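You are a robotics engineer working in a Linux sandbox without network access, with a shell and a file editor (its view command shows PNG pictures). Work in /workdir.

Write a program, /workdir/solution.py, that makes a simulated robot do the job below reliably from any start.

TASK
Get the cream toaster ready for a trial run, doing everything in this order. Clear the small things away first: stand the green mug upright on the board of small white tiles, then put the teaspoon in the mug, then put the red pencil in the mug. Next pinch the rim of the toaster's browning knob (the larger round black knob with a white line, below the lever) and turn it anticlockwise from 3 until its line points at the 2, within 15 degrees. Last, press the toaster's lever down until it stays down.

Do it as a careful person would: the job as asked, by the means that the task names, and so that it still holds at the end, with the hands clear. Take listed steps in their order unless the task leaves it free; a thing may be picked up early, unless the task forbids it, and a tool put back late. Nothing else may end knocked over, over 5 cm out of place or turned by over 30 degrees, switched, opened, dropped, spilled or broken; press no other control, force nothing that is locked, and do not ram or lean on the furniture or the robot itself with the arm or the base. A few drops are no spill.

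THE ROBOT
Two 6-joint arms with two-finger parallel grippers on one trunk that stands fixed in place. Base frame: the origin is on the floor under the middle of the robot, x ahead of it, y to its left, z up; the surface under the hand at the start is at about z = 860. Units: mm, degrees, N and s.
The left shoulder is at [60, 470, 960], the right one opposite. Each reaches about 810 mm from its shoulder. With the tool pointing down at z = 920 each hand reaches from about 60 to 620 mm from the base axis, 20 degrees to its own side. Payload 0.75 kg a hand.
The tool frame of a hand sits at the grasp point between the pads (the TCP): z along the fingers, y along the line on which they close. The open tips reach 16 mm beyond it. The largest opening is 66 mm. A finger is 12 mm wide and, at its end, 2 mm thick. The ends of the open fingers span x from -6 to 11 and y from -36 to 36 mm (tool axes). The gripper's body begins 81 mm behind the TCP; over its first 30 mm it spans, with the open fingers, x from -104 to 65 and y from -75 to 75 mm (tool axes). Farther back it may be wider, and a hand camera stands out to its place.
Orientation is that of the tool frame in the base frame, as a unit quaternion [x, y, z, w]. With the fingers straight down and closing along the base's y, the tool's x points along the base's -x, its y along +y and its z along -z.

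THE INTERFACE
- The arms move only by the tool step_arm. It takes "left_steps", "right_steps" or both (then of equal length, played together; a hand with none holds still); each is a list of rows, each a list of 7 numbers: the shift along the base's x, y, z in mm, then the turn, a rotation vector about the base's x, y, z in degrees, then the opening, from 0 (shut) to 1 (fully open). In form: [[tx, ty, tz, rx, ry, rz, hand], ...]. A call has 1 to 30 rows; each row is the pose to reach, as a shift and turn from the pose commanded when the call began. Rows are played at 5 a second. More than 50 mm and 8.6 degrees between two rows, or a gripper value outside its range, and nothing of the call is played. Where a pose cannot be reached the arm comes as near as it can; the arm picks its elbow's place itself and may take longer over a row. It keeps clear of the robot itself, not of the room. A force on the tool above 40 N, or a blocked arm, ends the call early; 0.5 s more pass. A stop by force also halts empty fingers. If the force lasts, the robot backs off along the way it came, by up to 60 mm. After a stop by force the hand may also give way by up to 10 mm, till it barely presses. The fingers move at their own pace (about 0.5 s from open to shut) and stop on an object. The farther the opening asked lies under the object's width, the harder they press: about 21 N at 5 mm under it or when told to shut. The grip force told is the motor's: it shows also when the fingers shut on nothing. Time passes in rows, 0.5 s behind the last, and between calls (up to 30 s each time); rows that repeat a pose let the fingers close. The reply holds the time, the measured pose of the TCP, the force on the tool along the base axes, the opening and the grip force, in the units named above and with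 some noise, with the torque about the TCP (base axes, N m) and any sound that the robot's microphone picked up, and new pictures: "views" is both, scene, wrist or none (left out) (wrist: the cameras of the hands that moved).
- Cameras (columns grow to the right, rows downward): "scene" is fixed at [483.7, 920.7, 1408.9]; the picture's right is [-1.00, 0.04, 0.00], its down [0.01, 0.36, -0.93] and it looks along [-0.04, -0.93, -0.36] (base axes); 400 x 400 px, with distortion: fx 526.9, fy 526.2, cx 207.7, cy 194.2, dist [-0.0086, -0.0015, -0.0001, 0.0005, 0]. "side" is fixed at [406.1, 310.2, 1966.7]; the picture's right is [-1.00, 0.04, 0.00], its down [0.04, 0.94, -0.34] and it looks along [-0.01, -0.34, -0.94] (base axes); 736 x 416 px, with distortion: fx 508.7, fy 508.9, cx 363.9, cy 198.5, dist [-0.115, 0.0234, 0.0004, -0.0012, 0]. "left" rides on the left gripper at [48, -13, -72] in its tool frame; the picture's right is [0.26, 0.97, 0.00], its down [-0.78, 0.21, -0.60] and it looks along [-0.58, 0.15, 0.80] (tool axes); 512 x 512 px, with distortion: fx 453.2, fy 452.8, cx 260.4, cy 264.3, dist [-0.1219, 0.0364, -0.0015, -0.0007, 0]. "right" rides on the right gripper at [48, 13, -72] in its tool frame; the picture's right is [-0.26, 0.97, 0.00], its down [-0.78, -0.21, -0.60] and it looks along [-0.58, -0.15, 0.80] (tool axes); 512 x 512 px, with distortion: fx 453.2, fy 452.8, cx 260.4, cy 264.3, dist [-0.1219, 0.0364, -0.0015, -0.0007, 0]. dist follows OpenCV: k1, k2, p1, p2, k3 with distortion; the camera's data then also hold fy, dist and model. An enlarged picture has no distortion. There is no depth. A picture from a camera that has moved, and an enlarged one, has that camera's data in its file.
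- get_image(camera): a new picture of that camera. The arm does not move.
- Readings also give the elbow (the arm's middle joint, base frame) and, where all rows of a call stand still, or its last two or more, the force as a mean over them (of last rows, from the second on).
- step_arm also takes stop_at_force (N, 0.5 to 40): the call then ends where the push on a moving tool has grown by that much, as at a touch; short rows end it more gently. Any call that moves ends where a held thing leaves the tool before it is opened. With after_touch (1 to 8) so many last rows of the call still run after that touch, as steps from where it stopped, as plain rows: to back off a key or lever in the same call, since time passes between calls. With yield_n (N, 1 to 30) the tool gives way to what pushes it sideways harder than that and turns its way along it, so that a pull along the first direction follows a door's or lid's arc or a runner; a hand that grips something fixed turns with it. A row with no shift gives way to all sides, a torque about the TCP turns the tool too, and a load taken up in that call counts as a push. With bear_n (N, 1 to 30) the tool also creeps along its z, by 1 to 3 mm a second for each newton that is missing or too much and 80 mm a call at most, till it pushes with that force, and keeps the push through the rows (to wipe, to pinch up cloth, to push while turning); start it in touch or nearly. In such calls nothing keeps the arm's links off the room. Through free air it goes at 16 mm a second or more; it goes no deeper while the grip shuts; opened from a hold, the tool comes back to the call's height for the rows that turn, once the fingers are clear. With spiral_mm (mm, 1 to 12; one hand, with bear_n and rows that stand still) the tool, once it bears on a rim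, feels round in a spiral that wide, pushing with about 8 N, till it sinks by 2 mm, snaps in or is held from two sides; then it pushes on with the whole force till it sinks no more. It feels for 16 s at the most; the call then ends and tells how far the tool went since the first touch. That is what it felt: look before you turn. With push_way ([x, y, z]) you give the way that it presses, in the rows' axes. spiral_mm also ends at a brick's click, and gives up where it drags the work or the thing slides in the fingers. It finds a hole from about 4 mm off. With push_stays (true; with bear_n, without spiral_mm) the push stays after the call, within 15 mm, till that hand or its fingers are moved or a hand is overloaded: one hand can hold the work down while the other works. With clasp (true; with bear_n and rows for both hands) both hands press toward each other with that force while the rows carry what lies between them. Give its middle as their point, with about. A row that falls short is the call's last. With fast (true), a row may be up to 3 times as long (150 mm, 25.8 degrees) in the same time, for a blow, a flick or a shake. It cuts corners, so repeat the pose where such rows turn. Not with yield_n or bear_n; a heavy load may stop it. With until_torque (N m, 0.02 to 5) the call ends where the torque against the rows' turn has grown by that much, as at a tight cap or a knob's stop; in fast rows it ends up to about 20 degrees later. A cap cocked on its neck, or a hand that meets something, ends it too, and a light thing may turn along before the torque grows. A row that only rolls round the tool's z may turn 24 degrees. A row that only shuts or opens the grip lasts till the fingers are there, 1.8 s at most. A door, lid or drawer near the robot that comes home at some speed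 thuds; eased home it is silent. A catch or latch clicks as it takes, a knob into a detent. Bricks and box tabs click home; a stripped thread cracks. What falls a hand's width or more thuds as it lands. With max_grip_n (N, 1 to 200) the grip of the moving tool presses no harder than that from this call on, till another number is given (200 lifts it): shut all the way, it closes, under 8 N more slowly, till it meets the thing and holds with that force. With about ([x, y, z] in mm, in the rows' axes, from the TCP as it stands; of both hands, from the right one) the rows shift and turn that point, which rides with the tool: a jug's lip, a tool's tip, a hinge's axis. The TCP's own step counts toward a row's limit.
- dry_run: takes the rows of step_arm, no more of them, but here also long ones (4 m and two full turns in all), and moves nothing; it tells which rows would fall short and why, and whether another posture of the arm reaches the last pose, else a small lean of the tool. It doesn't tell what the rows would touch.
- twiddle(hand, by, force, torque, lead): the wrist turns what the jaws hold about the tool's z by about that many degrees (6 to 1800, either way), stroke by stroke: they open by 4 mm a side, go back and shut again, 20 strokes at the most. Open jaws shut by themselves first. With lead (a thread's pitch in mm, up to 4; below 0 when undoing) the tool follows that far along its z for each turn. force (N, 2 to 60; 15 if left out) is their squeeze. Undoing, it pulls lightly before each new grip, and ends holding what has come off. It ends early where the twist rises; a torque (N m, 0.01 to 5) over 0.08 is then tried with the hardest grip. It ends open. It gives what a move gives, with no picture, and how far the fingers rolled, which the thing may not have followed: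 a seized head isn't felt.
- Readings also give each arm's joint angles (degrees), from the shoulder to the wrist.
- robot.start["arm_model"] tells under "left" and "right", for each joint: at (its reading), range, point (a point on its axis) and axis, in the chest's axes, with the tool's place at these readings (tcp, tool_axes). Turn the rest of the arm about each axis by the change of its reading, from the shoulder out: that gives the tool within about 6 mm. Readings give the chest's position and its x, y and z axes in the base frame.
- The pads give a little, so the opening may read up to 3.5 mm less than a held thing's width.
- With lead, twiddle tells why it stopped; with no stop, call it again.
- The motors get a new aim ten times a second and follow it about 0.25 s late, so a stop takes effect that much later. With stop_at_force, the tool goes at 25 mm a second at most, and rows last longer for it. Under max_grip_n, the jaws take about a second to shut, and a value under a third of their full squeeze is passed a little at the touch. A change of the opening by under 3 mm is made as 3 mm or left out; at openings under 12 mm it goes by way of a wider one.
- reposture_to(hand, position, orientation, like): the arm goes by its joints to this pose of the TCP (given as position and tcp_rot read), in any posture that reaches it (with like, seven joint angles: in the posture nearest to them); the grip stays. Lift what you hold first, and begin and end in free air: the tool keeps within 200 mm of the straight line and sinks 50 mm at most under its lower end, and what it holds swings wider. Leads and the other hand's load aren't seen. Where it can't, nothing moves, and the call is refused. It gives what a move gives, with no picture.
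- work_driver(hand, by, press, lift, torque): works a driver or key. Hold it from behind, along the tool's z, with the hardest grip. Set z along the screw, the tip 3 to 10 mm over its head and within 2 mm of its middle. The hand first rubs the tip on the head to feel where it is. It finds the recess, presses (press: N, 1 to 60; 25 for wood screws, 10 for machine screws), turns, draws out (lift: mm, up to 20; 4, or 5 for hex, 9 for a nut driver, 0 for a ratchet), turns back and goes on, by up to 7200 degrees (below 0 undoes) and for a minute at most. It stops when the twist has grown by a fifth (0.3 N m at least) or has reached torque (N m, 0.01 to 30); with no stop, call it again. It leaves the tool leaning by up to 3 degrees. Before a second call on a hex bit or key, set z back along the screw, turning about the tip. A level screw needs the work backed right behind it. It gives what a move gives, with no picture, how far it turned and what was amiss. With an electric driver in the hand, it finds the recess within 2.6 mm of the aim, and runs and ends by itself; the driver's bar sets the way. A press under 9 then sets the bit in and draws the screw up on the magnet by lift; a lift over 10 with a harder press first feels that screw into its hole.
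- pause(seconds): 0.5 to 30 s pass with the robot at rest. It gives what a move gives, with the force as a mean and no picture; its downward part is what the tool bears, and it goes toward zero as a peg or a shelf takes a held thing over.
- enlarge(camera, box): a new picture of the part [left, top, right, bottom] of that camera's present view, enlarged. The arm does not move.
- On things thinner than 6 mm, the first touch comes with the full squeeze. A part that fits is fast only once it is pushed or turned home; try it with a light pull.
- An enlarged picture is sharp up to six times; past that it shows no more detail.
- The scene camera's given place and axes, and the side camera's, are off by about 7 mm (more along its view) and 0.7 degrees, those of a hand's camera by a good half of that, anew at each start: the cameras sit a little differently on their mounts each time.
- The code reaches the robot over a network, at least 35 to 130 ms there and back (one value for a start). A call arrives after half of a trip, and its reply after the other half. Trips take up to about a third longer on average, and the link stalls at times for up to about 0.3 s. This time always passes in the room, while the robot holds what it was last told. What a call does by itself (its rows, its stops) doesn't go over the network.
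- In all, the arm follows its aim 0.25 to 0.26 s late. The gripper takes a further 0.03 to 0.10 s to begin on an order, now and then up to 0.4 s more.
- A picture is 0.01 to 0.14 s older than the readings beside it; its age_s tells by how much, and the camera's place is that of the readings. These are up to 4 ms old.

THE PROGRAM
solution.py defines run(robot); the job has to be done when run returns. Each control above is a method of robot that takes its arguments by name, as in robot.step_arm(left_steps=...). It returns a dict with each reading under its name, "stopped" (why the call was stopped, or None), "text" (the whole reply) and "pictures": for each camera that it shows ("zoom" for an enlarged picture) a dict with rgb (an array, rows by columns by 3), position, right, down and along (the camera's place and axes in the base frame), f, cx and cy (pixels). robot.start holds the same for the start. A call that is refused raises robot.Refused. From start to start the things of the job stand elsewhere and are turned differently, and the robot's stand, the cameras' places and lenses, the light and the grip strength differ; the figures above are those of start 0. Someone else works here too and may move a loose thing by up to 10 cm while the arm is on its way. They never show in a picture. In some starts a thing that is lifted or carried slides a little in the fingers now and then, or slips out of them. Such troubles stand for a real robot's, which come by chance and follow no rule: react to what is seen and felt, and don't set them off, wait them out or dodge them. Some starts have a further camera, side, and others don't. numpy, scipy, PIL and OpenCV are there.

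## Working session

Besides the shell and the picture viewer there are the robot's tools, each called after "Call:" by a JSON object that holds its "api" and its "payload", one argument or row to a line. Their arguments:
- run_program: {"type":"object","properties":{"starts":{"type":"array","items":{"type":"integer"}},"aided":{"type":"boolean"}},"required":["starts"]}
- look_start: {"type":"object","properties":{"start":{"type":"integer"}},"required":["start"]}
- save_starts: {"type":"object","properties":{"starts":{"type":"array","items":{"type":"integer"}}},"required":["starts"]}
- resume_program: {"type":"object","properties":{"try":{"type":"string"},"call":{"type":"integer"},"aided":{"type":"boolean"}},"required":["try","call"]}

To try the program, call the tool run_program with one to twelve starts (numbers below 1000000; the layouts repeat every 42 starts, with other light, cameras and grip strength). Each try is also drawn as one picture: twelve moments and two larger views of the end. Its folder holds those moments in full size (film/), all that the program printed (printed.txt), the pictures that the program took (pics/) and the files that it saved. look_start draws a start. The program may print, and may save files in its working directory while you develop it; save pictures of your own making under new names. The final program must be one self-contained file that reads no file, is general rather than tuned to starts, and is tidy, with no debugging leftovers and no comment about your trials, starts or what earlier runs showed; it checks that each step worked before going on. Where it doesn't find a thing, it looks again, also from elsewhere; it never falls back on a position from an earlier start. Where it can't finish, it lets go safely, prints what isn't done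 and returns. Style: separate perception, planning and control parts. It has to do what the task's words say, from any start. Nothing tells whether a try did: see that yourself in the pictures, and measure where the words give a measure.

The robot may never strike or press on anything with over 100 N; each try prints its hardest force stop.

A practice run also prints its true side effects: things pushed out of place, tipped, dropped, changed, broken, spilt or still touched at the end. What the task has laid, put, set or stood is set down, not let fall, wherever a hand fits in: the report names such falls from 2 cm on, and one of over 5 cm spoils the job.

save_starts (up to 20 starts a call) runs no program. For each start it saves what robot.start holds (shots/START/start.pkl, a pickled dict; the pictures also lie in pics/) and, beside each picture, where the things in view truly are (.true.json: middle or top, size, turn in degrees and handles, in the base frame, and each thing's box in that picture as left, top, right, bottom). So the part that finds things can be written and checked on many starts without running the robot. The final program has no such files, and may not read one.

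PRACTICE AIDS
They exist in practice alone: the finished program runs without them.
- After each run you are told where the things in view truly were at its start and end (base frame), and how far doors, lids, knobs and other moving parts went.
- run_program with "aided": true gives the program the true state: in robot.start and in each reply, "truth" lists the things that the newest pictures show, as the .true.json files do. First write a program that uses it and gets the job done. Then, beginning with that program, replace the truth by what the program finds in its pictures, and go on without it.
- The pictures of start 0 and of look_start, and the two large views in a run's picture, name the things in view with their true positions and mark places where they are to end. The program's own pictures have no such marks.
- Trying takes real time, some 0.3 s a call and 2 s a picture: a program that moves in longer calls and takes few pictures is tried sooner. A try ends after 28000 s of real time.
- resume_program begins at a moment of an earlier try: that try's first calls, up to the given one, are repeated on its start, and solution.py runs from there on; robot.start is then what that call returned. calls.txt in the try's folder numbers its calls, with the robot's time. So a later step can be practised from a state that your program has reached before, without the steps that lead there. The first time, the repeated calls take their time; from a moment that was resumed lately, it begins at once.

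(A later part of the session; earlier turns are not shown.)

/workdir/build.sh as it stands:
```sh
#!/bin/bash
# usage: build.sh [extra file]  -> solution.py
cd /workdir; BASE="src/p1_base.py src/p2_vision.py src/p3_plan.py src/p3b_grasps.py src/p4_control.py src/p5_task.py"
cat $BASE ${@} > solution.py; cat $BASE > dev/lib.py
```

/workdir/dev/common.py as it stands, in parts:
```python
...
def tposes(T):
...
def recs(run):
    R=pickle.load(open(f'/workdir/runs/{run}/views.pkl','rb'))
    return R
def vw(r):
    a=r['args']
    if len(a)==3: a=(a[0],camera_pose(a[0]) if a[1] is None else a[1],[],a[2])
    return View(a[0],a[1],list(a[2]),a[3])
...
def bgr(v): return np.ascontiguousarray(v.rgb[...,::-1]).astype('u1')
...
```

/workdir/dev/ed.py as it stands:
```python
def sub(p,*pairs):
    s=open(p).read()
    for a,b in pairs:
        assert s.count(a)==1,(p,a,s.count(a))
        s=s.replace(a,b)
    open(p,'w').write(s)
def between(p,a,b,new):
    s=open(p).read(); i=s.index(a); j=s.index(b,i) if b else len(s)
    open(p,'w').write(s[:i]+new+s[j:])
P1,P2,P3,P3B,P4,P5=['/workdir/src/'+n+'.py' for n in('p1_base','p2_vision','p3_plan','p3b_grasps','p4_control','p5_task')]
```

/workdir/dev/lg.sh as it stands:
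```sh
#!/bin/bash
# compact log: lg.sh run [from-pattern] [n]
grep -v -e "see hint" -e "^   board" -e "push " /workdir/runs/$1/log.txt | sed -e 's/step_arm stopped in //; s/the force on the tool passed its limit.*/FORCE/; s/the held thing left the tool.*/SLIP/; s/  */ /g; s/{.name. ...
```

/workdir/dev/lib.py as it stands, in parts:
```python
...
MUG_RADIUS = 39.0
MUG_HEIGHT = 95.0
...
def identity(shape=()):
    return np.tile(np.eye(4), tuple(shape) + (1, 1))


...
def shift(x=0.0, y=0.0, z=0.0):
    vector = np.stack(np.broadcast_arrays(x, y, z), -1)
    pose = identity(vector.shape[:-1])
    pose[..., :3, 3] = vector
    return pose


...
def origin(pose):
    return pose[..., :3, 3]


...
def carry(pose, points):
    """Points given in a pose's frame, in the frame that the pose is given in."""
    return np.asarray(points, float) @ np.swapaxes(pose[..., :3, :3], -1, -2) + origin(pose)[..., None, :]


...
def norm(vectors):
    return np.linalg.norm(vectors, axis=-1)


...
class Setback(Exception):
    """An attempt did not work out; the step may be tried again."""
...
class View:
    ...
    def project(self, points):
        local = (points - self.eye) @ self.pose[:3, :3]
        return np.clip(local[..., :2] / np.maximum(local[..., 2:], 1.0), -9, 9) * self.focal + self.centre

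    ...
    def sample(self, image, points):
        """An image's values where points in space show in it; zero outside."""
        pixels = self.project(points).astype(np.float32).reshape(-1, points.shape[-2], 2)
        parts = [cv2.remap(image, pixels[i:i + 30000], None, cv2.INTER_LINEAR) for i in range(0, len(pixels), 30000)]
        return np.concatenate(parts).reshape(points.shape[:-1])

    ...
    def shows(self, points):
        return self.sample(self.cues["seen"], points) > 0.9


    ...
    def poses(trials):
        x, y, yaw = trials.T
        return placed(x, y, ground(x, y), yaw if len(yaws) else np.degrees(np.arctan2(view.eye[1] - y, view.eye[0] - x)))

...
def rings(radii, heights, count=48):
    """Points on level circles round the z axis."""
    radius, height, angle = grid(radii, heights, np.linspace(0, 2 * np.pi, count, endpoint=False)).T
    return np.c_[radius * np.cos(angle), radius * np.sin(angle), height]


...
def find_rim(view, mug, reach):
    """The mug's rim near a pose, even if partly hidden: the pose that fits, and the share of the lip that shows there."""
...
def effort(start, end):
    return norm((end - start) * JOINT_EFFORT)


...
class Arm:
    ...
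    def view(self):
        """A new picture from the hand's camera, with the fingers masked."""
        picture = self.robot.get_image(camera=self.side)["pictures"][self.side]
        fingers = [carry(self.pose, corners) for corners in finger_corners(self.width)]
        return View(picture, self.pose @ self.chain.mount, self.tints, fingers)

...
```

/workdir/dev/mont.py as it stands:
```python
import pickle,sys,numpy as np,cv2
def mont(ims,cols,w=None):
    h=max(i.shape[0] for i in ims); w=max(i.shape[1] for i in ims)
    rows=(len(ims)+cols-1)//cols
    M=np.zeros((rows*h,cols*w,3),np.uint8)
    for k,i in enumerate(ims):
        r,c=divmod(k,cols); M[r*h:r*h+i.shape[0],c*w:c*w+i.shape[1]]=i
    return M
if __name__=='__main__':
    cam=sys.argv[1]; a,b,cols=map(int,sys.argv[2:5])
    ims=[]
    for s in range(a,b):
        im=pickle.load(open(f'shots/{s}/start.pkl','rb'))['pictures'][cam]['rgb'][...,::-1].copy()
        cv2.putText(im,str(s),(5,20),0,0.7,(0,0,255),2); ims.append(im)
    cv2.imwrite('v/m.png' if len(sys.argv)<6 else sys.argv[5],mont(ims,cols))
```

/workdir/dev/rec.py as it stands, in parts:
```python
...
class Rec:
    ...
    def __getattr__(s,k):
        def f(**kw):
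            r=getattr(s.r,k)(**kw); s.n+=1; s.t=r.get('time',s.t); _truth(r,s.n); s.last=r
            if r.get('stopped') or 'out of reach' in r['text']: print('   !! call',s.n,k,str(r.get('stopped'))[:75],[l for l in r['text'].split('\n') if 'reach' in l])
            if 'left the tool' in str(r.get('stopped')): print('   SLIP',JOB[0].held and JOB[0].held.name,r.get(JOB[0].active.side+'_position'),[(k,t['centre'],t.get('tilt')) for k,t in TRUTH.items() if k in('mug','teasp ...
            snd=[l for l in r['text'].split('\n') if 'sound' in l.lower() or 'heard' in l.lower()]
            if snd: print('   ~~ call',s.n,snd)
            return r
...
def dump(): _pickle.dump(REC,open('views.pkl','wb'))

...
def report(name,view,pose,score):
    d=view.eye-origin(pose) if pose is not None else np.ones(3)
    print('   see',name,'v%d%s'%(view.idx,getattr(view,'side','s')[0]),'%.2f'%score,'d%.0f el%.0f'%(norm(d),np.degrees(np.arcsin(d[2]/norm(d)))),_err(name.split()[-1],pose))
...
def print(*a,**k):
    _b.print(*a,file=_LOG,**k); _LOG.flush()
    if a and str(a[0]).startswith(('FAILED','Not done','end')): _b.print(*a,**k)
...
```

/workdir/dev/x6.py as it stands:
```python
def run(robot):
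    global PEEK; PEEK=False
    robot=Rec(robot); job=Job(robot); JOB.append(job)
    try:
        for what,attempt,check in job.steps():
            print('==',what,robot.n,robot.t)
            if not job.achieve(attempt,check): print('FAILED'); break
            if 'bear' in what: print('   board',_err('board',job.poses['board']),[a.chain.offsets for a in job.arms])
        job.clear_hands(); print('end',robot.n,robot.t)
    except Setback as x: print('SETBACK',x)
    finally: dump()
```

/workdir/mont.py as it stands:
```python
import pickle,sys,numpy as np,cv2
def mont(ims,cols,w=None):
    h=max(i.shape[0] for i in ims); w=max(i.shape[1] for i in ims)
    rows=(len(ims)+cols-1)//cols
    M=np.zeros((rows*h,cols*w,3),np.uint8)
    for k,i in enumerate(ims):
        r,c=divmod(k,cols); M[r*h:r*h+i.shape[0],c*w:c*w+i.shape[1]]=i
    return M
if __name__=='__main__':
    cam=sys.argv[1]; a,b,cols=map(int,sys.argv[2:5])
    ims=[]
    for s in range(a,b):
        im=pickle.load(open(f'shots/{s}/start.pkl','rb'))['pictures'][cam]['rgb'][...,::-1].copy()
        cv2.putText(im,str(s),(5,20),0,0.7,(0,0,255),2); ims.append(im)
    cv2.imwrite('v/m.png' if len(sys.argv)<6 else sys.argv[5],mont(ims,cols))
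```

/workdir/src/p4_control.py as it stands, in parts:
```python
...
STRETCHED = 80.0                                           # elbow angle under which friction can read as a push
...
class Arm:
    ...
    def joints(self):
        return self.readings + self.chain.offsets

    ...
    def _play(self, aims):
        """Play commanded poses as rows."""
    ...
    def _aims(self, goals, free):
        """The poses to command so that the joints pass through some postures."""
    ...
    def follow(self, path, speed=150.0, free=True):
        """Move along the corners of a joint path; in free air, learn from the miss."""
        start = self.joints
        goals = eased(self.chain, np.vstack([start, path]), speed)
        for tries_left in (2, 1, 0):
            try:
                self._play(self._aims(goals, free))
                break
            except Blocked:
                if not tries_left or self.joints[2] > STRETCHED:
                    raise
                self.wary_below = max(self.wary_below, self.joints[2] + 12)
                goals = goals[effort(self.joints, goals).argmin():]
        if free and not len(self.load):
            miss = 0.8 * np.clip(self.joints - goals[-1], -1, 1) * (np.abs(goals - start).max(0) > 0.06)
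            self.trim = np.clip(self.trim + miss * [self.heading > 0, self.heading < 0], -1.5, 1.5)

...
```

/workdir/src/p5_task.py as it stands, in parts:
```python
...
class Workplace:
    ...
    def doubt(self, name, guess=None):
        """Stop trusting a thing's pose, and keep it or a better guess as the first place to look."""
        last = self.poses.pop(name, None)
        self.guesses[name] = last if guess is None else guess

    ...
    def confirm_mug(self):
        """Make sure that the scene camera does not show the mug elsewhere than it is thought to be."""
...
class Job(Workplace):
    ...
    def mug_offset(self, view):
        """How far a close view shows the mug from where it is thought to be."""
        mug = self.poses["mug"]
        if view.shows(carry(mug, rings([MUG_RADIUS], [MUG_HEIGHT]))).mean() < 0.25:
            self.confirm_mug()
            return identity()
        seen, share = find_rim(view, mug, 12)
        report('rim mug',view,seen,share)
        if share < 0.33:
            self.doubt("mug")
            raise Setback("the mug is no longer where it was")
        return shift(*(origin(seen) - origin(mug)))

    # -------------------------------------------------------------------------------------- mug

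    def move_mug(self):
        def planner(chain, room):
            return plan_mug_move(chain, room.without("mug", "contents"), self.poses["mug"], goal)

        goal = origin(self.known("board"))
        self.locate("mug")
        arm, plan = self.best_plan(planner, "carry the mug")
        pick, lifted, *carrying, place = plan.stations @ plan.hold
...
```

```bash
cd /workdir; dev/lg.sh 033_start84 "standing" 32; echo; dev/lg.sh 033_start90 "putting the pencil" 14;  echo; dev/lg.sh 033_start94 "putting the pencil" 24; sed -n 130,147p runs/033_start88/calls.txt | cut -c1-200
```

```text
== standing the mug on the tile board 63 148.8
 see mug v30r 0.92 d304 el69 [-1.8 -0.8 0. 0.4]
 plan carry the mug right 142 tilt 48 lean 32 [ 45. 45. 57. -30. 27. -4.]
 see rim mug v31r 0.32 d192 el49 [2.1 1.1 0. 0.4]
Setback: the mug is no longer where it was.
 see mug v32r 0.93 d304 el71 [-1.3 -0.4 0. -2. ]
 see mug v33r 0.93 d302 el68 [-2. -1.1 0. -2.5]
 plan carry the mug right 138 tilt 48 lean 32 [ 46. 46. 55. -34. 30. 2.]
 see rim mug v34r 0.36 d194 el50 [ 2.1 0.8 0. -2.5]
 MOVED mug [608.0, -30.0, 907.0] [635.0, -33.0, 919.0] calls 91 92 tilt 27 hands [248.5, 601.4, 1188.8] [600.7, -7.2, 954.2]
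 width 4.5
 !! call 94 row 3 (right hand): FORCE
 f(-16.0,11.3,-13.5) f(-12.0,1.3,-12.2) f(-8.0,1.6,-10.6) f(-4.0,0.8,-9.8)
 eased -10.5 [-9.7, -14.4, -1.2]
 see mug v35l 0.80 d320 el64 [-1.6 0.4 0. 3.6]
== putting the teaspoon in the mug 108 255.3
 see spoon v36r 0.92 d246 el82 [-0.1 -0.9 0. 0.3]
 plan put the spoon in the mug right 30 tilt 20 lean 0 [ 42. 2. 128. 13. 32. -29.]
 f(3.0,1.6,0.2) f(7.0,0.0,0.2)
 eased 0.0 [-10.5, -9.7, 6.2]
 width 8.0
 see confirm mug v38s 0.74 d894 el28 [ 1.2 -5.8 0. -9.1]
 see mug v39r 0.75 d307 el65 [-1. -1.7 0. -0.8]
 inside spoon 0.51 True
 inside spoon 0.45 True
 inside spoon 1.0 True
== putting the pencil in the mug 138 326.3
 see pencil v44r 0.94 d267 el80 [ 4.6 -1.2 0. 0.7]
 see pencil v45r 0.95 d270 el81 [ 6.4 -0.4 0. 0.9]
 plan put the pencil in the mug right 48 tilt 30 lean 0 [ 33. 8. 124. -38. 29. 67.]
 f(3.0,2.9,1.3) f(7.0,0.1,1.4)
 eased 1.3 [-8.3, -3.6, 5.1]

== putting the pencil in the mug 90 214.3
 see pencil v20r 0.96 d271 el73 [9.9 9.9 0. 0.5]
 plan put the pencil in the mug right 53 tilt 20 lean 0 [ 38. 12. 114. 6. 35. -14.]
 MOVED pencil [422.0, -166.0, 864.0] [378.0, -122.0, 864.0] calls 97 98 tilt 54 hands [253.9, 605.2, 1191.7] [391.9, -209.1, 899.7]
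 f(3.0,1.3,-0.3) f(7.0,0.0,-0.3)
 eased -0.3 [-8.9, -7.1, 6.3]
 width 0.0
Setback: the fingers did not get hold of the pencil.
 see pencil v22r 0.70 d269 el82 [-13.9 -22. 0. 0.3]
 see pencil v23r 0.95 d282 el71 [6.4 7.6 0. 0.5]
 plan put the pencil in the mug right 53 tilt 20 lean 0 [ 45. 11. 115. 6. 34. -15.]
 f(3.0,0.5,-0.0) f(7.0,-0.3,-0.3)
 eased -0.3 [-4.5, -4.3, 11.0]
 width 5.4

== putting the pencil in the mug 85 195.8
 see pencil v22l 0.86 d265 el69 [ 6.7 2.1 0. -0.9]
 plan shift the pencil right 46 tilt 10 lean 0 [50. 31. 82. -4. 59. 24.]
 plan shift the pencil right 46 tilt 10 lean 0 [50. 31. 82. -4. 59. 24.]
 f(3.0,0.5,0.2) f(7.0,0.1,0.3)
 eased 0.0 [-2.6, -1.5, 2.9]
 width 6.3
 f(3.0,1.7,0.1) f(7.0,0.1,0.2)
 eased 0.1 [-1.3, -1.9, 9.0]
 see pencil v25r 0.94 d279 el78 [-0.6 0.7 0. -1. ]
 plan put the pencil in the mug left 28 tilt 20 lean 0 [57. 24. 95. 2. 41. -4.]
 MOVED pencil [361.0, -6.0, 864.0] [328.0, -55.0, 864.0] calls 119 120 tilt 54 hands [335.7, 49.9, 900.4] [253.3, -601.7, 1187.4]
 f(3.0,0.8,-0.6) f(7.0,0.1,-0.5)
 eased -0.7 [-8.9, 12.2, 0.9]
 width 0.0
Setback: the fingers did not get hold of the pencil.
 see pencil v27l 0.57 d274 el69 [-5.4 11.7 0. -0.7]
 see pencil v28l 0.95 d265 el78 [-2.7 4.3 0. -1. ]
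 plan put the pencil in the mug left 27 tilt 20 lean 0 [64. 28. 88. -1. 44. 3.]
 f(3.0,3.0,0.1) f(7.0,0.1,0.2)
 eased 0.2 [1.2, 0.2, 6.0]
 width 5.9
 see confirm mug v30s 0.71 d796 el45 [ 6.8 -3.5 0. 152.3]
 MOVED spoon [442.0, 306.0, 954.0] [445.0, 296.0, 955.0] calls 149 150 tilt 74 hands [432.0, 303.9, 1052.0] [251.6, -600.7, 1188.4]
130 310.9 s step_arm
131 311.9 s step_arm
132 313.0 s step_arm
133 314.0 s step_arm
134 315.5 s step_arm
135 317.7 s step_arm
136 319.5 s step_arm
137 322.1 s step_arm
138 323.0 s reposture_to
139 329.2 s step_arm
140 330.0 s reposture_to
141 336.1 s step_arm
142 337.0 s reposture_to
143 342.1 s step_arm
144 344.3 s step_arm
145 346.4 s step_arm
146 347.2 s reposture_to
147 349.1 s step_arm
```

```bash
cd /workdir; grep -h "see rim mug" runs/0[123]*/log.txt | sed 's/\[/ /; s/\]//' | awk '{e=sqrt($8*$8+$9*$9); printf "%s(%.0f) ", $5, e}' | tr ' ' '\n' | sort | head -40 | tr '\n' ' '; echo; dev/lg.sh 033_start84 "==" 45 | head -42; cd dev; python - <<'E'
from common import *
R=recs('033_start84'); ims=[]
for i in (31,34):
    v=vw(R[i]); P=tposes(R[i]['truth']); seen,sh=find_rim(v,P['mug'],12); im=bgr(v).copy()
    lip,beyond=(carry(seen,rings([r],[95])) for r in(36,39))
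    blue=cv2.GaussianBlur(v.rgb[...,2],(0,0),0.7)
    a=v.sample(blue,lip)/v.sample(blue,beyond); g=v.sample(v.cues['grey'],lip); iv=v.shows(lip)&v.shows(beyond)
    print(sh,a[iv].round(2).tolist(),g[iv].round(1).tolist())
    for p in v.project(lip): cv2.circle(im,tuple(p.astype(int)),1,(0,0,255))
    ims.append(im)
cv2.imwrite('../v/a.png',np.hstack(ims))
E
```

```text
0.00(42) 0.00(84) 0.05(33) 0.05(53) 0.06(64) 0.08(64) 0.09(3) 0.10(6) 0.11(8) 0.13(5) 0.14(9) 0.15(3) 0.15(8) 0.16(9) 0.17(8) 0.17(8) 0.19(3) 0.19(6) 0.20(27) 0.20(6) 0.20(6) 0.23(6) 0.25(5) 0.27(4) 0.32(2) 0.32(5) 0.32(5) 0.34(9) 0.36(2) 0.40(5) 0.44(6) 0.44(7) 0.45(8) 0.46(6) 0.48(6) 0.50(1) 0.52(6) 0.56(6) 0.63(10) 0.66(4) 
== getting the bearings 0 0
 misfits [0.9 1. 1.1 0.6 1. 2.6 1.6 1.7 0.8 1.7]
== finding the toaster 29 81.5
 see toaster v28r 0.28 d440 el38 [-32.1 -0.7 0. -23.7]
 see toaster v29r 0.58 d376 el45 [-1.1 -0.7 0. 1.2]
== standing the mug on the tile board 63 148.8
 see mug v30r 0.92 d304 el69 [-1.8 -0.8 0. 0.4]
 plan carry the mug right 142 tilt 48 lean 32 [ 45. 45. 57. -30. 27. -4.]
 see rim mug v31r 0.32 d192 el49 [2.1 1.1 0. 0.4]
Setback: the mug is no longer where it was.
 see mug v32r 0.93 d304 el71 [-1.3 -0.4 0. -2. ]
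 see mug v33r 0.93 d302 el68 [-2. -1.1 0. -2.5]
 plan carry the mug right 138 tilt 48 lean 32 [ 46. 46. 55. -34. 30. 2.]
 see rim mug v34r 0.36 d194 el50 [ 2.1 0.8 0. -2.5]
 MOVED mug [608.0, -30.0, 907.0] [635.0, -33.0, 919.0] calls 91 92 tilt 27 hands [248.5, 601.4, 1188.8] [600.7, -7.2, 954.2]
 width 4.5
 !! call 94 row 3 (right hand): FORCE
 f(-16.0,11.3,-13.5) f(-12.0,1.3,-12.2) f(-8.0,1.6,-10.6) f(-4.0,0.8,-9.8)
 eased -10.5 [-9.7, -14.4, -1.2]
 see mug v35l 0.80 d320 el64 [-1.6 0.4 0. 3.6]
== putting the teaspoon in the mug 108 255.3
 see spoon v36r 0.92 d246 el82 [-0.1 -0.9 0. 0.3]
 plan put the spoon in the mug right 30 tilt 20 lean 0 [ 42. 2. 128. 13. 32. -29.]
 f(3.0,1.6,0.2) f(7.0,0.0,0.2)
 eased 0.0 [-10.5, -9.7, 6.2]
 width 8.0
 see confirm mug v38s 0.74 d894 el28 [ 1.2 -5.8 0. -9.1]
 see mug v39r 0.75 d307 el65 [-1. -1.7 0. -0.8]
 inside spoon 0.51 True
 inside spoon 0.45 True
 inside spoon 1.0 True
== putting the pencil in the mug 138 326.3
 see pencil v44r 0.94 d267 el80 [ 4.6 -1.2 0. 0.7]
 see pencil v45r 0.95 d270 el81 [ 6.4 -0.4 0. 0.9]
 plan put the pencil in the mug right 48 tilt 30 lean 0 [ 33. 8. 124. -38. 29. 67.]
 f(3.0,2.9,1.3) f(7.0,0.1,1.4)
 eased 1.3 [-8.3, -3.6, 5.1]
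 width 6.0
 see confirm mug v47s 0.73 d895 el28 [ 1.7 -6.8 0. -124. ]
 see mug v48r 0.62 d303 el67 [-0.5 -2.3 0. -0.8]
 inside pencil 0.52 True
== turning the knob to 2 167 389.6
0.32142857142857145 [2.119999885559082, 1.7799999713897705, 1.5700000524520874, 1.5399999618530273, 1.3899999856948853, 1.090000033378601, 1.2000000476837158, 1.190000057220459, 1.090000033378601, 1.1200000047683716, 1.0800000429153442, 1.159999966621399, 1.0499999523162842, 1.1100000143051147, 1.2000000476837158, 1.1100000143051147, 1.1200000047683716, 1.2699999809265137, 1.2699999809265137, 2.9100000858306885, 3.2200000286102295, 1.309999942779541, 0.8700000047683716, 0.7300000190734863, 0.75, 0.6700000166893005, 0.6100000143051147, 0.6499999761581421] [1.0, 1.0, 0.800000011920929, 0.5, 0.4000000059604645, 0.10000000149011612, 0.0, 0.10000000149011612, 0.10000000149011612, 0.0, 0.0, 0.0, 0.0, 0.0, 0.4000000059604645, 0.4000000059604645, 0.5, 0.8999999761581421, 1.0, 1.0, 1.0, 1.0, 1.0, 0.800000011920929, 0.8999999761581421, 0.800000011920929, 0.800000011920929, 0.8999999761581421]
0.36 [1.840000033378601, 1.7200000286102295, 1.4900000095367432, 1.5099999904632568, 1.1799999475479126, 1.309999942779541, 1.2799999713897705, 1.1200000047683716, 1.2400000095367432, 1.1299999952316284, 1.149999976158142, 1.1799999475479126, 1.1200000047683716, 1.2000000476837158, 1.190000057220459, 1.1799999475479126, 1.2999999523162842, 3.0799999237060547, 3.4200000762939453, 1.7999999523162842, 1.0299999713897705, 0.8600000143051147, 0.6800000071525574, 0.7200000286102295, 0.6100000143051147] [1.0, 0.8999999761581421, 0.699999988079071, 0.4000000059604645, 0.4000000059604645, 0.20000000298023224, 0.20000000298023224, 0.10000000149011612, 0.0, 0.10000000149011612, 0.10000000149011612, 0.10000000149011612, 0.20000000298023224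, 0.4000000059604645, 0.6000000238418579, 0.800000011920929, 1.0, 1.0, 1.0, 1.0, 0.8999999761581421, 0.8999999761581421, 0.800000011920929, 0.800000011920929, 0.800000011920929]<stdin>:7: RuntimeWarning: invalid value encountered in divide
```

View /workdir/v/a.png

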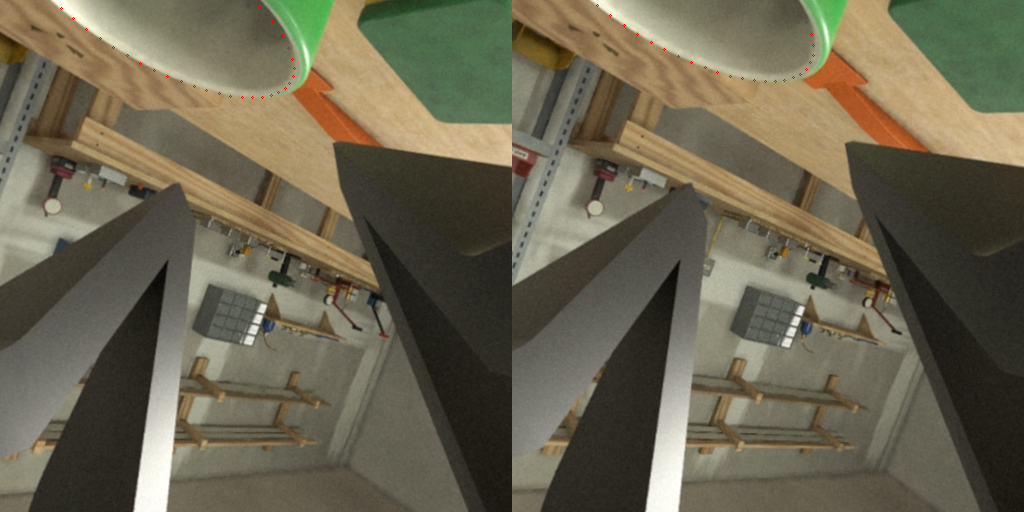

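```bash
cd /workdir/dev; cat > t62.py <<'E'
from common import *
import os
out=[]
for run in sorted(glob.glob('../runs/0[123]*_start*')):
    n=run.split('/')[-1]
    if int(n[:3])<15 or not os.path.exists(run+'/views.pkl'): continue
    try: R=recs(n)
    except Exception: continue
    for i,r in enumerate(R):
        if len(r['by'])>1 and r['by'][0] in('view','_view') and 'move_mug' in r['by'][:3] and 'look' not in r['by'] and 'peek' not in r['by']:
            out.append((n,i,r))
pickle.dump(out,open('/tmp/rimviews.pkl','wb')); print(len(out))
E
python t62.py; cat > t63.py <<'E'
from common import *
out=pickle.load(open('/tmp/rimviews.pkl','rb')); pos=[];neg=[]
rng=np.random.default_rng(0)
for n,i,r in out:
    v=vw(r); m=tposes(r['truth'])['mug']
    g=shift(*rng.normal(0,2,2))@m
    if v.shows(carry(g,rings([MUG_RADIUS],[MUG_HEIGHT]))).mean()>=0.25:
        seen,sh=find_rim(v,g,12); pos.append((round(sh,2),round(norm(origin(seen)-origin(m))),n,i))
    for k in range(4):
        a=rng.uniform(0,360); d=rng.uniform(35,100); g=shift(d*np.cos(a),d*np.sin(a))@m
        if v.shows(carry(g,rings([MUG_RADIUS],[MUG_HEIGHT]))).mean()>=0.25: neg.append(round(find_rim(v,g,12)[1],2))
print(len(pos),sorted(pos)[:14]); print(len(neg),np.percentile(neg,[50,75,90,95,99,100]).round(2).tolist())
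E
time python t63.py
```

```text
87
85 [(np.float64(0.32), 2, '033_start84', 31), (np.float64(0.36), 2, '033_start84', 34), (np.float64(0.42), 6, '021_start32', 13), (np.float64(0.44), 1, '033_start85', 16), (np.float64(0.44), 7, '026_start73', 14), (np.float64(0.63), 10, '019_start27', 13), (np.float64(0.66), 4, '026_start67', 13), (np.float64(0.66), 6, '016_start5', 13), (np.float64(0.68), 7, '017_start23', 14), (np.float64(0.69), 3, '028_start4', 13), (np.float64(0.7), 1, '017_start5', 14), (np.float64(0.71), 3, '019_start21', 19), (np.float64(0.71), 14, '023_start9', 13), (np.float64(0.72), 4, '023_start13', 17)]
227 [0.02, 0.1, 0.19, 0.32, 0.44, 0.76]
real	0m27.826s
user	0m21.632s
sys	0m1.498s
```

```bash
cd /workdir/dev; python - <<'E'
from ed import *
between(P5,'''        mug = self.poses["mug"]
        if view.shows(carry(mug, rings''','''    # -------------------------------------------------------------------------------------- mug
''','''        mug = self.poses["mug"]
        seen, share = find_rim(view, mug, 12)
        report('rim mug',view,seen,share)
        if share > 0.6:
            return shift(*(origin(seen) - origin(mug)))
        if share < 0.2 and view.shows(carry(mug, rings([MUG_RADIUS], [MUG_HEIGHT]))).mean() > 0.25:
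            self.doubt("mug")
            raise Setback("the mug is no longer where it was")
        self.confirm_mug()
        return identity()

''')
E
cat ed.py; sed -n '/def mug_offset/,/def move_mug/p' ../src/p5_task.py; grep -n "^1[34][0-9]" ../runs/033_start88/calls.txt | head -3; ls ../runs/033_start88/film; cat x9.py | head -30
```

```text
def sub(p,*pairs):
    s=open(p).read()
    for a,b in pairs:
        assert s.count(a)==1,(p,a,s.count(a))
        s=s.replace(a,b)
    open(p,'w').write(s)
def between(p,a,b,new):
    s=open(p).read(); i=s.index(a); j=s.index(b,i) if b else len(s)
    open(p,'w').write(s[:i]+new+s[j:])
P1,P2,P3,P3B,P4,P5=['/workdir/src/'+n+'.py' for n in('p1_base','p2_vision','p3_plan','p3b_grasps','p4_control','p5_task')]
    def mug_offset(self, view):
        """How far a close view shows the mug from where it is thought to be."""
        mug = self.poses["mug"]
        seen, share = find_rim(view, mug, 12)
        report('rim mug',view,seen,share)
        if share > 0.6:
            return shift(*(origin(seen) - origin(mug)))
        if share < 0.2 and view.shows(carry(mug, rings([MUG_RADIUS], [MUG_HEIGHT]))).mean() > 0.25:
            self.doubt("mug")
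            raise Setback("the mug is no longer where it was")
        self.confirm_mug()
        return identity()

    # -------------------------------------------------------------------------------------- mug

    def move_mug(self):
130:130 310.9 s step_arm
131:131 311.9 s step_arm
132:132 313.0 s step_arm
00_0s.png
01_49s.png
02_80s.png
03_120s.png
04_152s.png
05_215s.png
06_271s.png
07_376s.png
08_476s.png
09_615s.png
10_701s.png
11_816s.png
CAL={'left': ([-0.32016962332656534, 0.13450173413200253, 0.014312639049086709, -0.8500862329360945, 2.3171171923308345, -2.036087282524169], [[0.25525779321000264, -0.7771242243882452, -0.575257680413333, 47.621028911163876], [0.9668531132500451, 0.20134026012738754, 0.15702597571908938, -14.080589761232336], [-0.006206158574806682, -0.5962717832673325, 0.802758646216246, -72.81456730708159], [0.0, 0.0, 0.0, 1.0]]), 'right': ([-0.14781735326711287, 0.19911986123569328, 0.26918633064053293, 2.2717582310169124, -0.6426981996430768, -2.8715349873478937], [[-0.2552750128651918, -0.776600383389334, -0.5759570403478164, 48.87364356564499], [0.966861337133142, -0.20274783962358583, -0.15515304794003149, 13.13694832386655], [0.003717870867738032, -0.5964772904709017, 0.8026213424702229, -72.26675704070584], [0.0, 0.0, 0.0, 1.0]])}
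def run(robot):
    global PEEK; PEEK=True
    st=dict(robot.pause(seconds=0.5)); st['pictures']={}
    for c in('scene','left','right'): st['pictures'].update(robot.get_image(camera=c)['pictures'])
    robot=Rec(robot); robot.start=st; job=Job(robot); JOB.append(job)
    for a in job.arms: a.chain.offsets,a.chain.mount=map(np.array,CAL[a.side])
    job.poses.update(board=placed(345,252,882,-90),toaster=placed(476,-77,860,0),mug=placed(346,252,882,40))
    try:
        job.active=job.arms[1]; job.recover(); job.clear_hands(); job.locate('toaster'); job.locate('mug')
        for what,attempt,check in job.steps()[2:]:
            print('==',what,robot.n,robot.t)
            if not job.achieve(attempt,check): print('FAILED'); break
        job.clear_hands(); print('end',robot.n,robot.t)
    finally: dump()
```

```bash
cd /workdir/dev; python - <<'E'
from ed import *
sub('/workdir/dev/rec.py',("""str(r.get('stopped'))[:75],[l for l in r['text'].split('\\n') if 'reach' in l])""","""str(r.get('stopped'))[:75],[l for l in r['text'].split('\\n') if 'reach' in l])
            if 'force on' in str(r.get('stopped')): sd='left' if 'left hand' in r['stopped'] else 'right'; print('      at',r[sd+'_position'],r[sd+'_joint angles'],r[sd+'_wrist_force'],r['stopped'][75:230])"""))
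E
cat > ../solution.py <<'E'
def run(robot):
    s=robot.start
    print(s['text'][:900])
    robot.get_image(camera='scene'); robot.get_image(camera='left')
E
```

```text
(no output)
```

Call:
{"api": "resume_program", "payload": {
  "try": "033_start88",
  "call": 139,
  "aided": true
}}

```text
start 88: the program ran to its end; ended at 329 s after 2 calls; force stops 2, the hardest at 40 N; side effects: teaspoon is still touched; picture: runs/034_start88/film.png
truly, at the start (base frame, mm): mug middle [604.0, 103.0, 907.0], turned -111.0 degrees; tile sample board middle [420.0, 236.0, 871.0], turned -90.0 degrees; teaspoon middle [366.0, -41.0, 867.0], turned 27.0 degrees; pencil middle [361.0, -242.0, 864.0], turned -164.0 degrees; toaster browning dial middle [552.0, -94.0, 898.0], turned to 100.0 degrees (shut 0.0, open 250.0); toaster lever middle [661.0, -64.0, 986.0], slid to -0.0 (shut 0.0, open 76.0); marked panel middle [420.0, 526.0, 875.0], turned -90.0 degrees; MDF panel middle [420.0, 816.0, 875.0], turned -90.0 degrees; toaster cancel button middle [555.0, -34.0, 898.0], slid to -0.0 (shut 0.0, open 2.0)
truly, at the end (base frame, mm): mug middle [401.0, 236.0, 930.0], turned 174.0 degrees; tile sample board middle [420.0, 236.0, 871.0], turned -90.0 degrees; teaspoon middle [426.0, 36.0, 930.0], turned 124.0 degrees; pencil middle [361.0, -242.0, 864.0], turned -164.0 degrees; toaster browning dial middle [552.0, -94.0, 898.0], turned to 100.0 degrees (shut 0.0, open 250.0); toaster lever middle [661.0, -64.0, 986.0], slid to -0.0 (shut 0.0, open 76.0); grout sponge middle [620.0, 236.0, 876.0]; toaster middle [692.0, -64.0, 955.0], turned -90.0 degrees
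truly, parts that move: toaster browning dial turns from 0 (shut) to 250 (open) degrees: 100 at the start, 100 to 100 on the way, 100 at the end; toaster lever slides from 0 (shut) to 76 (open) mm: -0 at the start, -0 to -0 on the way, -0 at the end; toaster cancel button slides from 0 (shut) to 2 (open) mm: -0 at the start, -0 to -0 on the way, -0 at the end; vacuum lifter plunger slides from 0 (shut) to 20 (open) mm: -0 at the start, -0 to -0 on the way, -0 at the end; vacuum release button slides from 0 (shut) to 4 (open) mm: -0 at the start, -0 to -0 on the way, -0 at the end
time: 329.2
left_position: [422.8, 33.4, 928.6]
left_tcp_rot: [0.257, 0.956, -0.05, 0.131]
left_wrist_force: [0.7, 1.1, 0.1]
left_moment: [-0.3, -0.18, -0.02]
left_grip_width: 3.7
left_gripper_force: 27.4
left_joint angles: [51.8, 34.5, 0.0, 65.6, -4.8, 64.5, 23.2]
left_elbow: [196.0, 298.1, 1173.0]
right_position: [249.2, -596.1, 1182.7]
right_tcp_rot: [0.291, 0.935, -0.039, 0.201]
right_wrist_force: [-0.6, 0.7, -0.1]
right_moment: [0.03, -0.03, -0.01]
right_grip_width: 65.6
right_gripper_force: 0.1
right_joint angles: [-36.5, -35.2, 0.0, 100.4, 3.3, 91.5, -1.3]
right_elbow: [-40.0, -396.0, 1238.9]
left joints allow a turn about the tool's z of: [190.0, -150.0]
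chest position: [-0.0, -0.0, 960.0]
chest axes: [[1.0, 0.0, 0.0001], [0.0, 1.0, 0.0], [-0.0001, 0.0, 1.0]]
stops so far: 2, the hardest at 40 N
stopped in row 28 (left hand): the force on the tool passed its limit at 40 N (the re
```

```bash
cd /workdir; cat > solution.py <<'E'
def run(robot):
    s=robot.start
    print(s['text'][780:1800])
E
grep -h -c "FORCE\|force on" runs/02[3-9]*/log.txt runs/033*/log.txt | sort | uniq -c; grep -h "Setback.*force" runs/02[3-9]*/log.txt | wc -l
```

```text
     43 0
      2 1
      1 3
      2 4
1
```

Call:
{"api": "resume_program", "payload": {
  "try": "033_start88",
  "call": 139,
  "aided": true
}}

```text
start 88: the program ran to its end; ended at 329 s after 0 calls; force stops 1, the hardest at 40 N; side effects: teaspoon is still touched; picture: runs/035_start88/film.png
truly, at the start (base frame, mm): mug middle [604.0, 103.0, 907.0], turned -111.0 degrees; tile sample board middle [420.0, 236.0, 871.0], turned -90.0 degrees; teaspoon middle [366.0, -41.0, 867.0], turned 27.0 degrees; pencil middle [361.0, -242.0, 864.0], turned -164.0 degrees; toaster browning dial middle [552.0, -94.0, 898.0], turned to 100.0 degrees (shut 0.0, open 250.0); toaster lever middle [661.0, -64.0, 986.0], slid to -0.0 (shut 0.0, open 76.0); marked panel middle [420.0, 526.0, 875.0], turned -90.0 degrees; MDF panel middle [420.0, 816.0, 875.0], turned -90.0 degrees; toaster cancel button middle [555.0, -34.0, 898.0], slid to -0.0 (shut 0.0, open 2.0)
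truly, at the end (base frame, mm): mug middle [401.0, 236.0, 930.0], turned 174.0 degrees; tile sample board middle [420.0, 236.0, 871.0], turned -90.0 degrees; teaspoon middle [426.0, 36.0, 930.0], turned 125.0 degrees; pencil middle [361.0, -242.0, 864.0], turned -164.0 degrees; toaster browning dial middle [552.0, -94.0, 898.0], turned to 100.0 degrees (shut 0.0, open 250.0); toaster lever middle [661.0, -64.0, 986.0], slid to -0.0 (shut 0.0, open 76.0); grout sponge middle [620.0, 236.0, 876.0]; toaster middle [692.0, -64.0, 955.0], turned -90.0 degrees
truly, parts that move: toaster browning dial turns from 0 (shut) to 250 (open) degrees: 100 at the start, 100 to 100 on the way, 100 at the end; toaster lever slides from 0 (shut) to 76 (open) mm: -0 at the start, -0 to -0 on the way, -0 at the end; toaster cancel button slides from 0 (shut) to 2 (open) mm: -0 at the start, -0 to -0 on the way, -0 at the end
ops so far: 2, the hardest at 40 N
stopped in row 28 (left hand): the force on the tool passed its limit at 40 N (the readings are from after the stop); the commanded pose is now the measured one
```

```bash
cd /workdir/dev; python - <<'E'
from ed import *
sub(P4,('''        for tries_left in (2, 1, 0):
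            try:
                self._play(self._aims(goals, free))
                break
            except Blocked:
                if not tries_left or self.joints[2] > STRETCHED:
                    raise
                self.wary_below = max(self.wary_below, self.joints[2] + 12)
                goals = goals[effort(self.joints, goals).argmin():]
''','''        rest, stalls = goals, 0
        while True:
            try:
                self._play(self._aims(rest, free))
                break
            except Blocked:
                reached = effort(self.joints, rest).argmin()
                rest, stalls = rest[reached:], stalls + (reached == 0)
                if stalls > 2 or self.joints[2] > STRETCHED:
                    raise
                self.wary_below = max(self.wary_below, self.joints[2] + 12)
'''),('''        """Move along the corners of a joint path; in free air, learn from the miss."""''',
'''        """Move along the corners of a joint path; in free air, learn from the miss.

        A stretched arm that is stopped by its own friction goes on by stairs, for as long as it gets ahead.
        """'''))
E
sed -n '/def follow/,/def settle/p' ../src/p4_control.py
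```

```text
    def follow(self, path, speed=150.0, free=True):
        """Move along the corners of a joint path; in free air, learn from the miss.

        A stretched arm that is stopped by its own friction goes on by stairs, for as long as it gets ahead.
        """
        start = self.joints
        goals = eased(self.chain, np.vstack([start, path]), speed)
        rest, stalls = goals, 0
        while True:
            try:
                self._play(self._aims(rest, free))
                break
            except Blocked:
                reached = effort(self.joints, rest).argmin()
                rest, stalls = rest[reached:], stalls + (reached == 0)
                if stalls > 2 or self.joints[2] > STRETCHED:
                    raise
                self.wary_below = max(self.wary_below, self.joints[2] + 12)
        if free and not len(self.load):
            miss = 0.8 * np.clip(self.joints - goals[-1], -1, 1) * (np.abs(goals - start).max(0) > 0.06)
            self.trim = np.clip(self.trim + miss * [self.heading > 0, self.heading < 0], -1.5, 1.5)

    def settle(self, goal, tolerance=1.0):
```

```bash
cd /workdir; ./build.sh dev/rec.py dev/x6.py
```

```text
(no output)
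```

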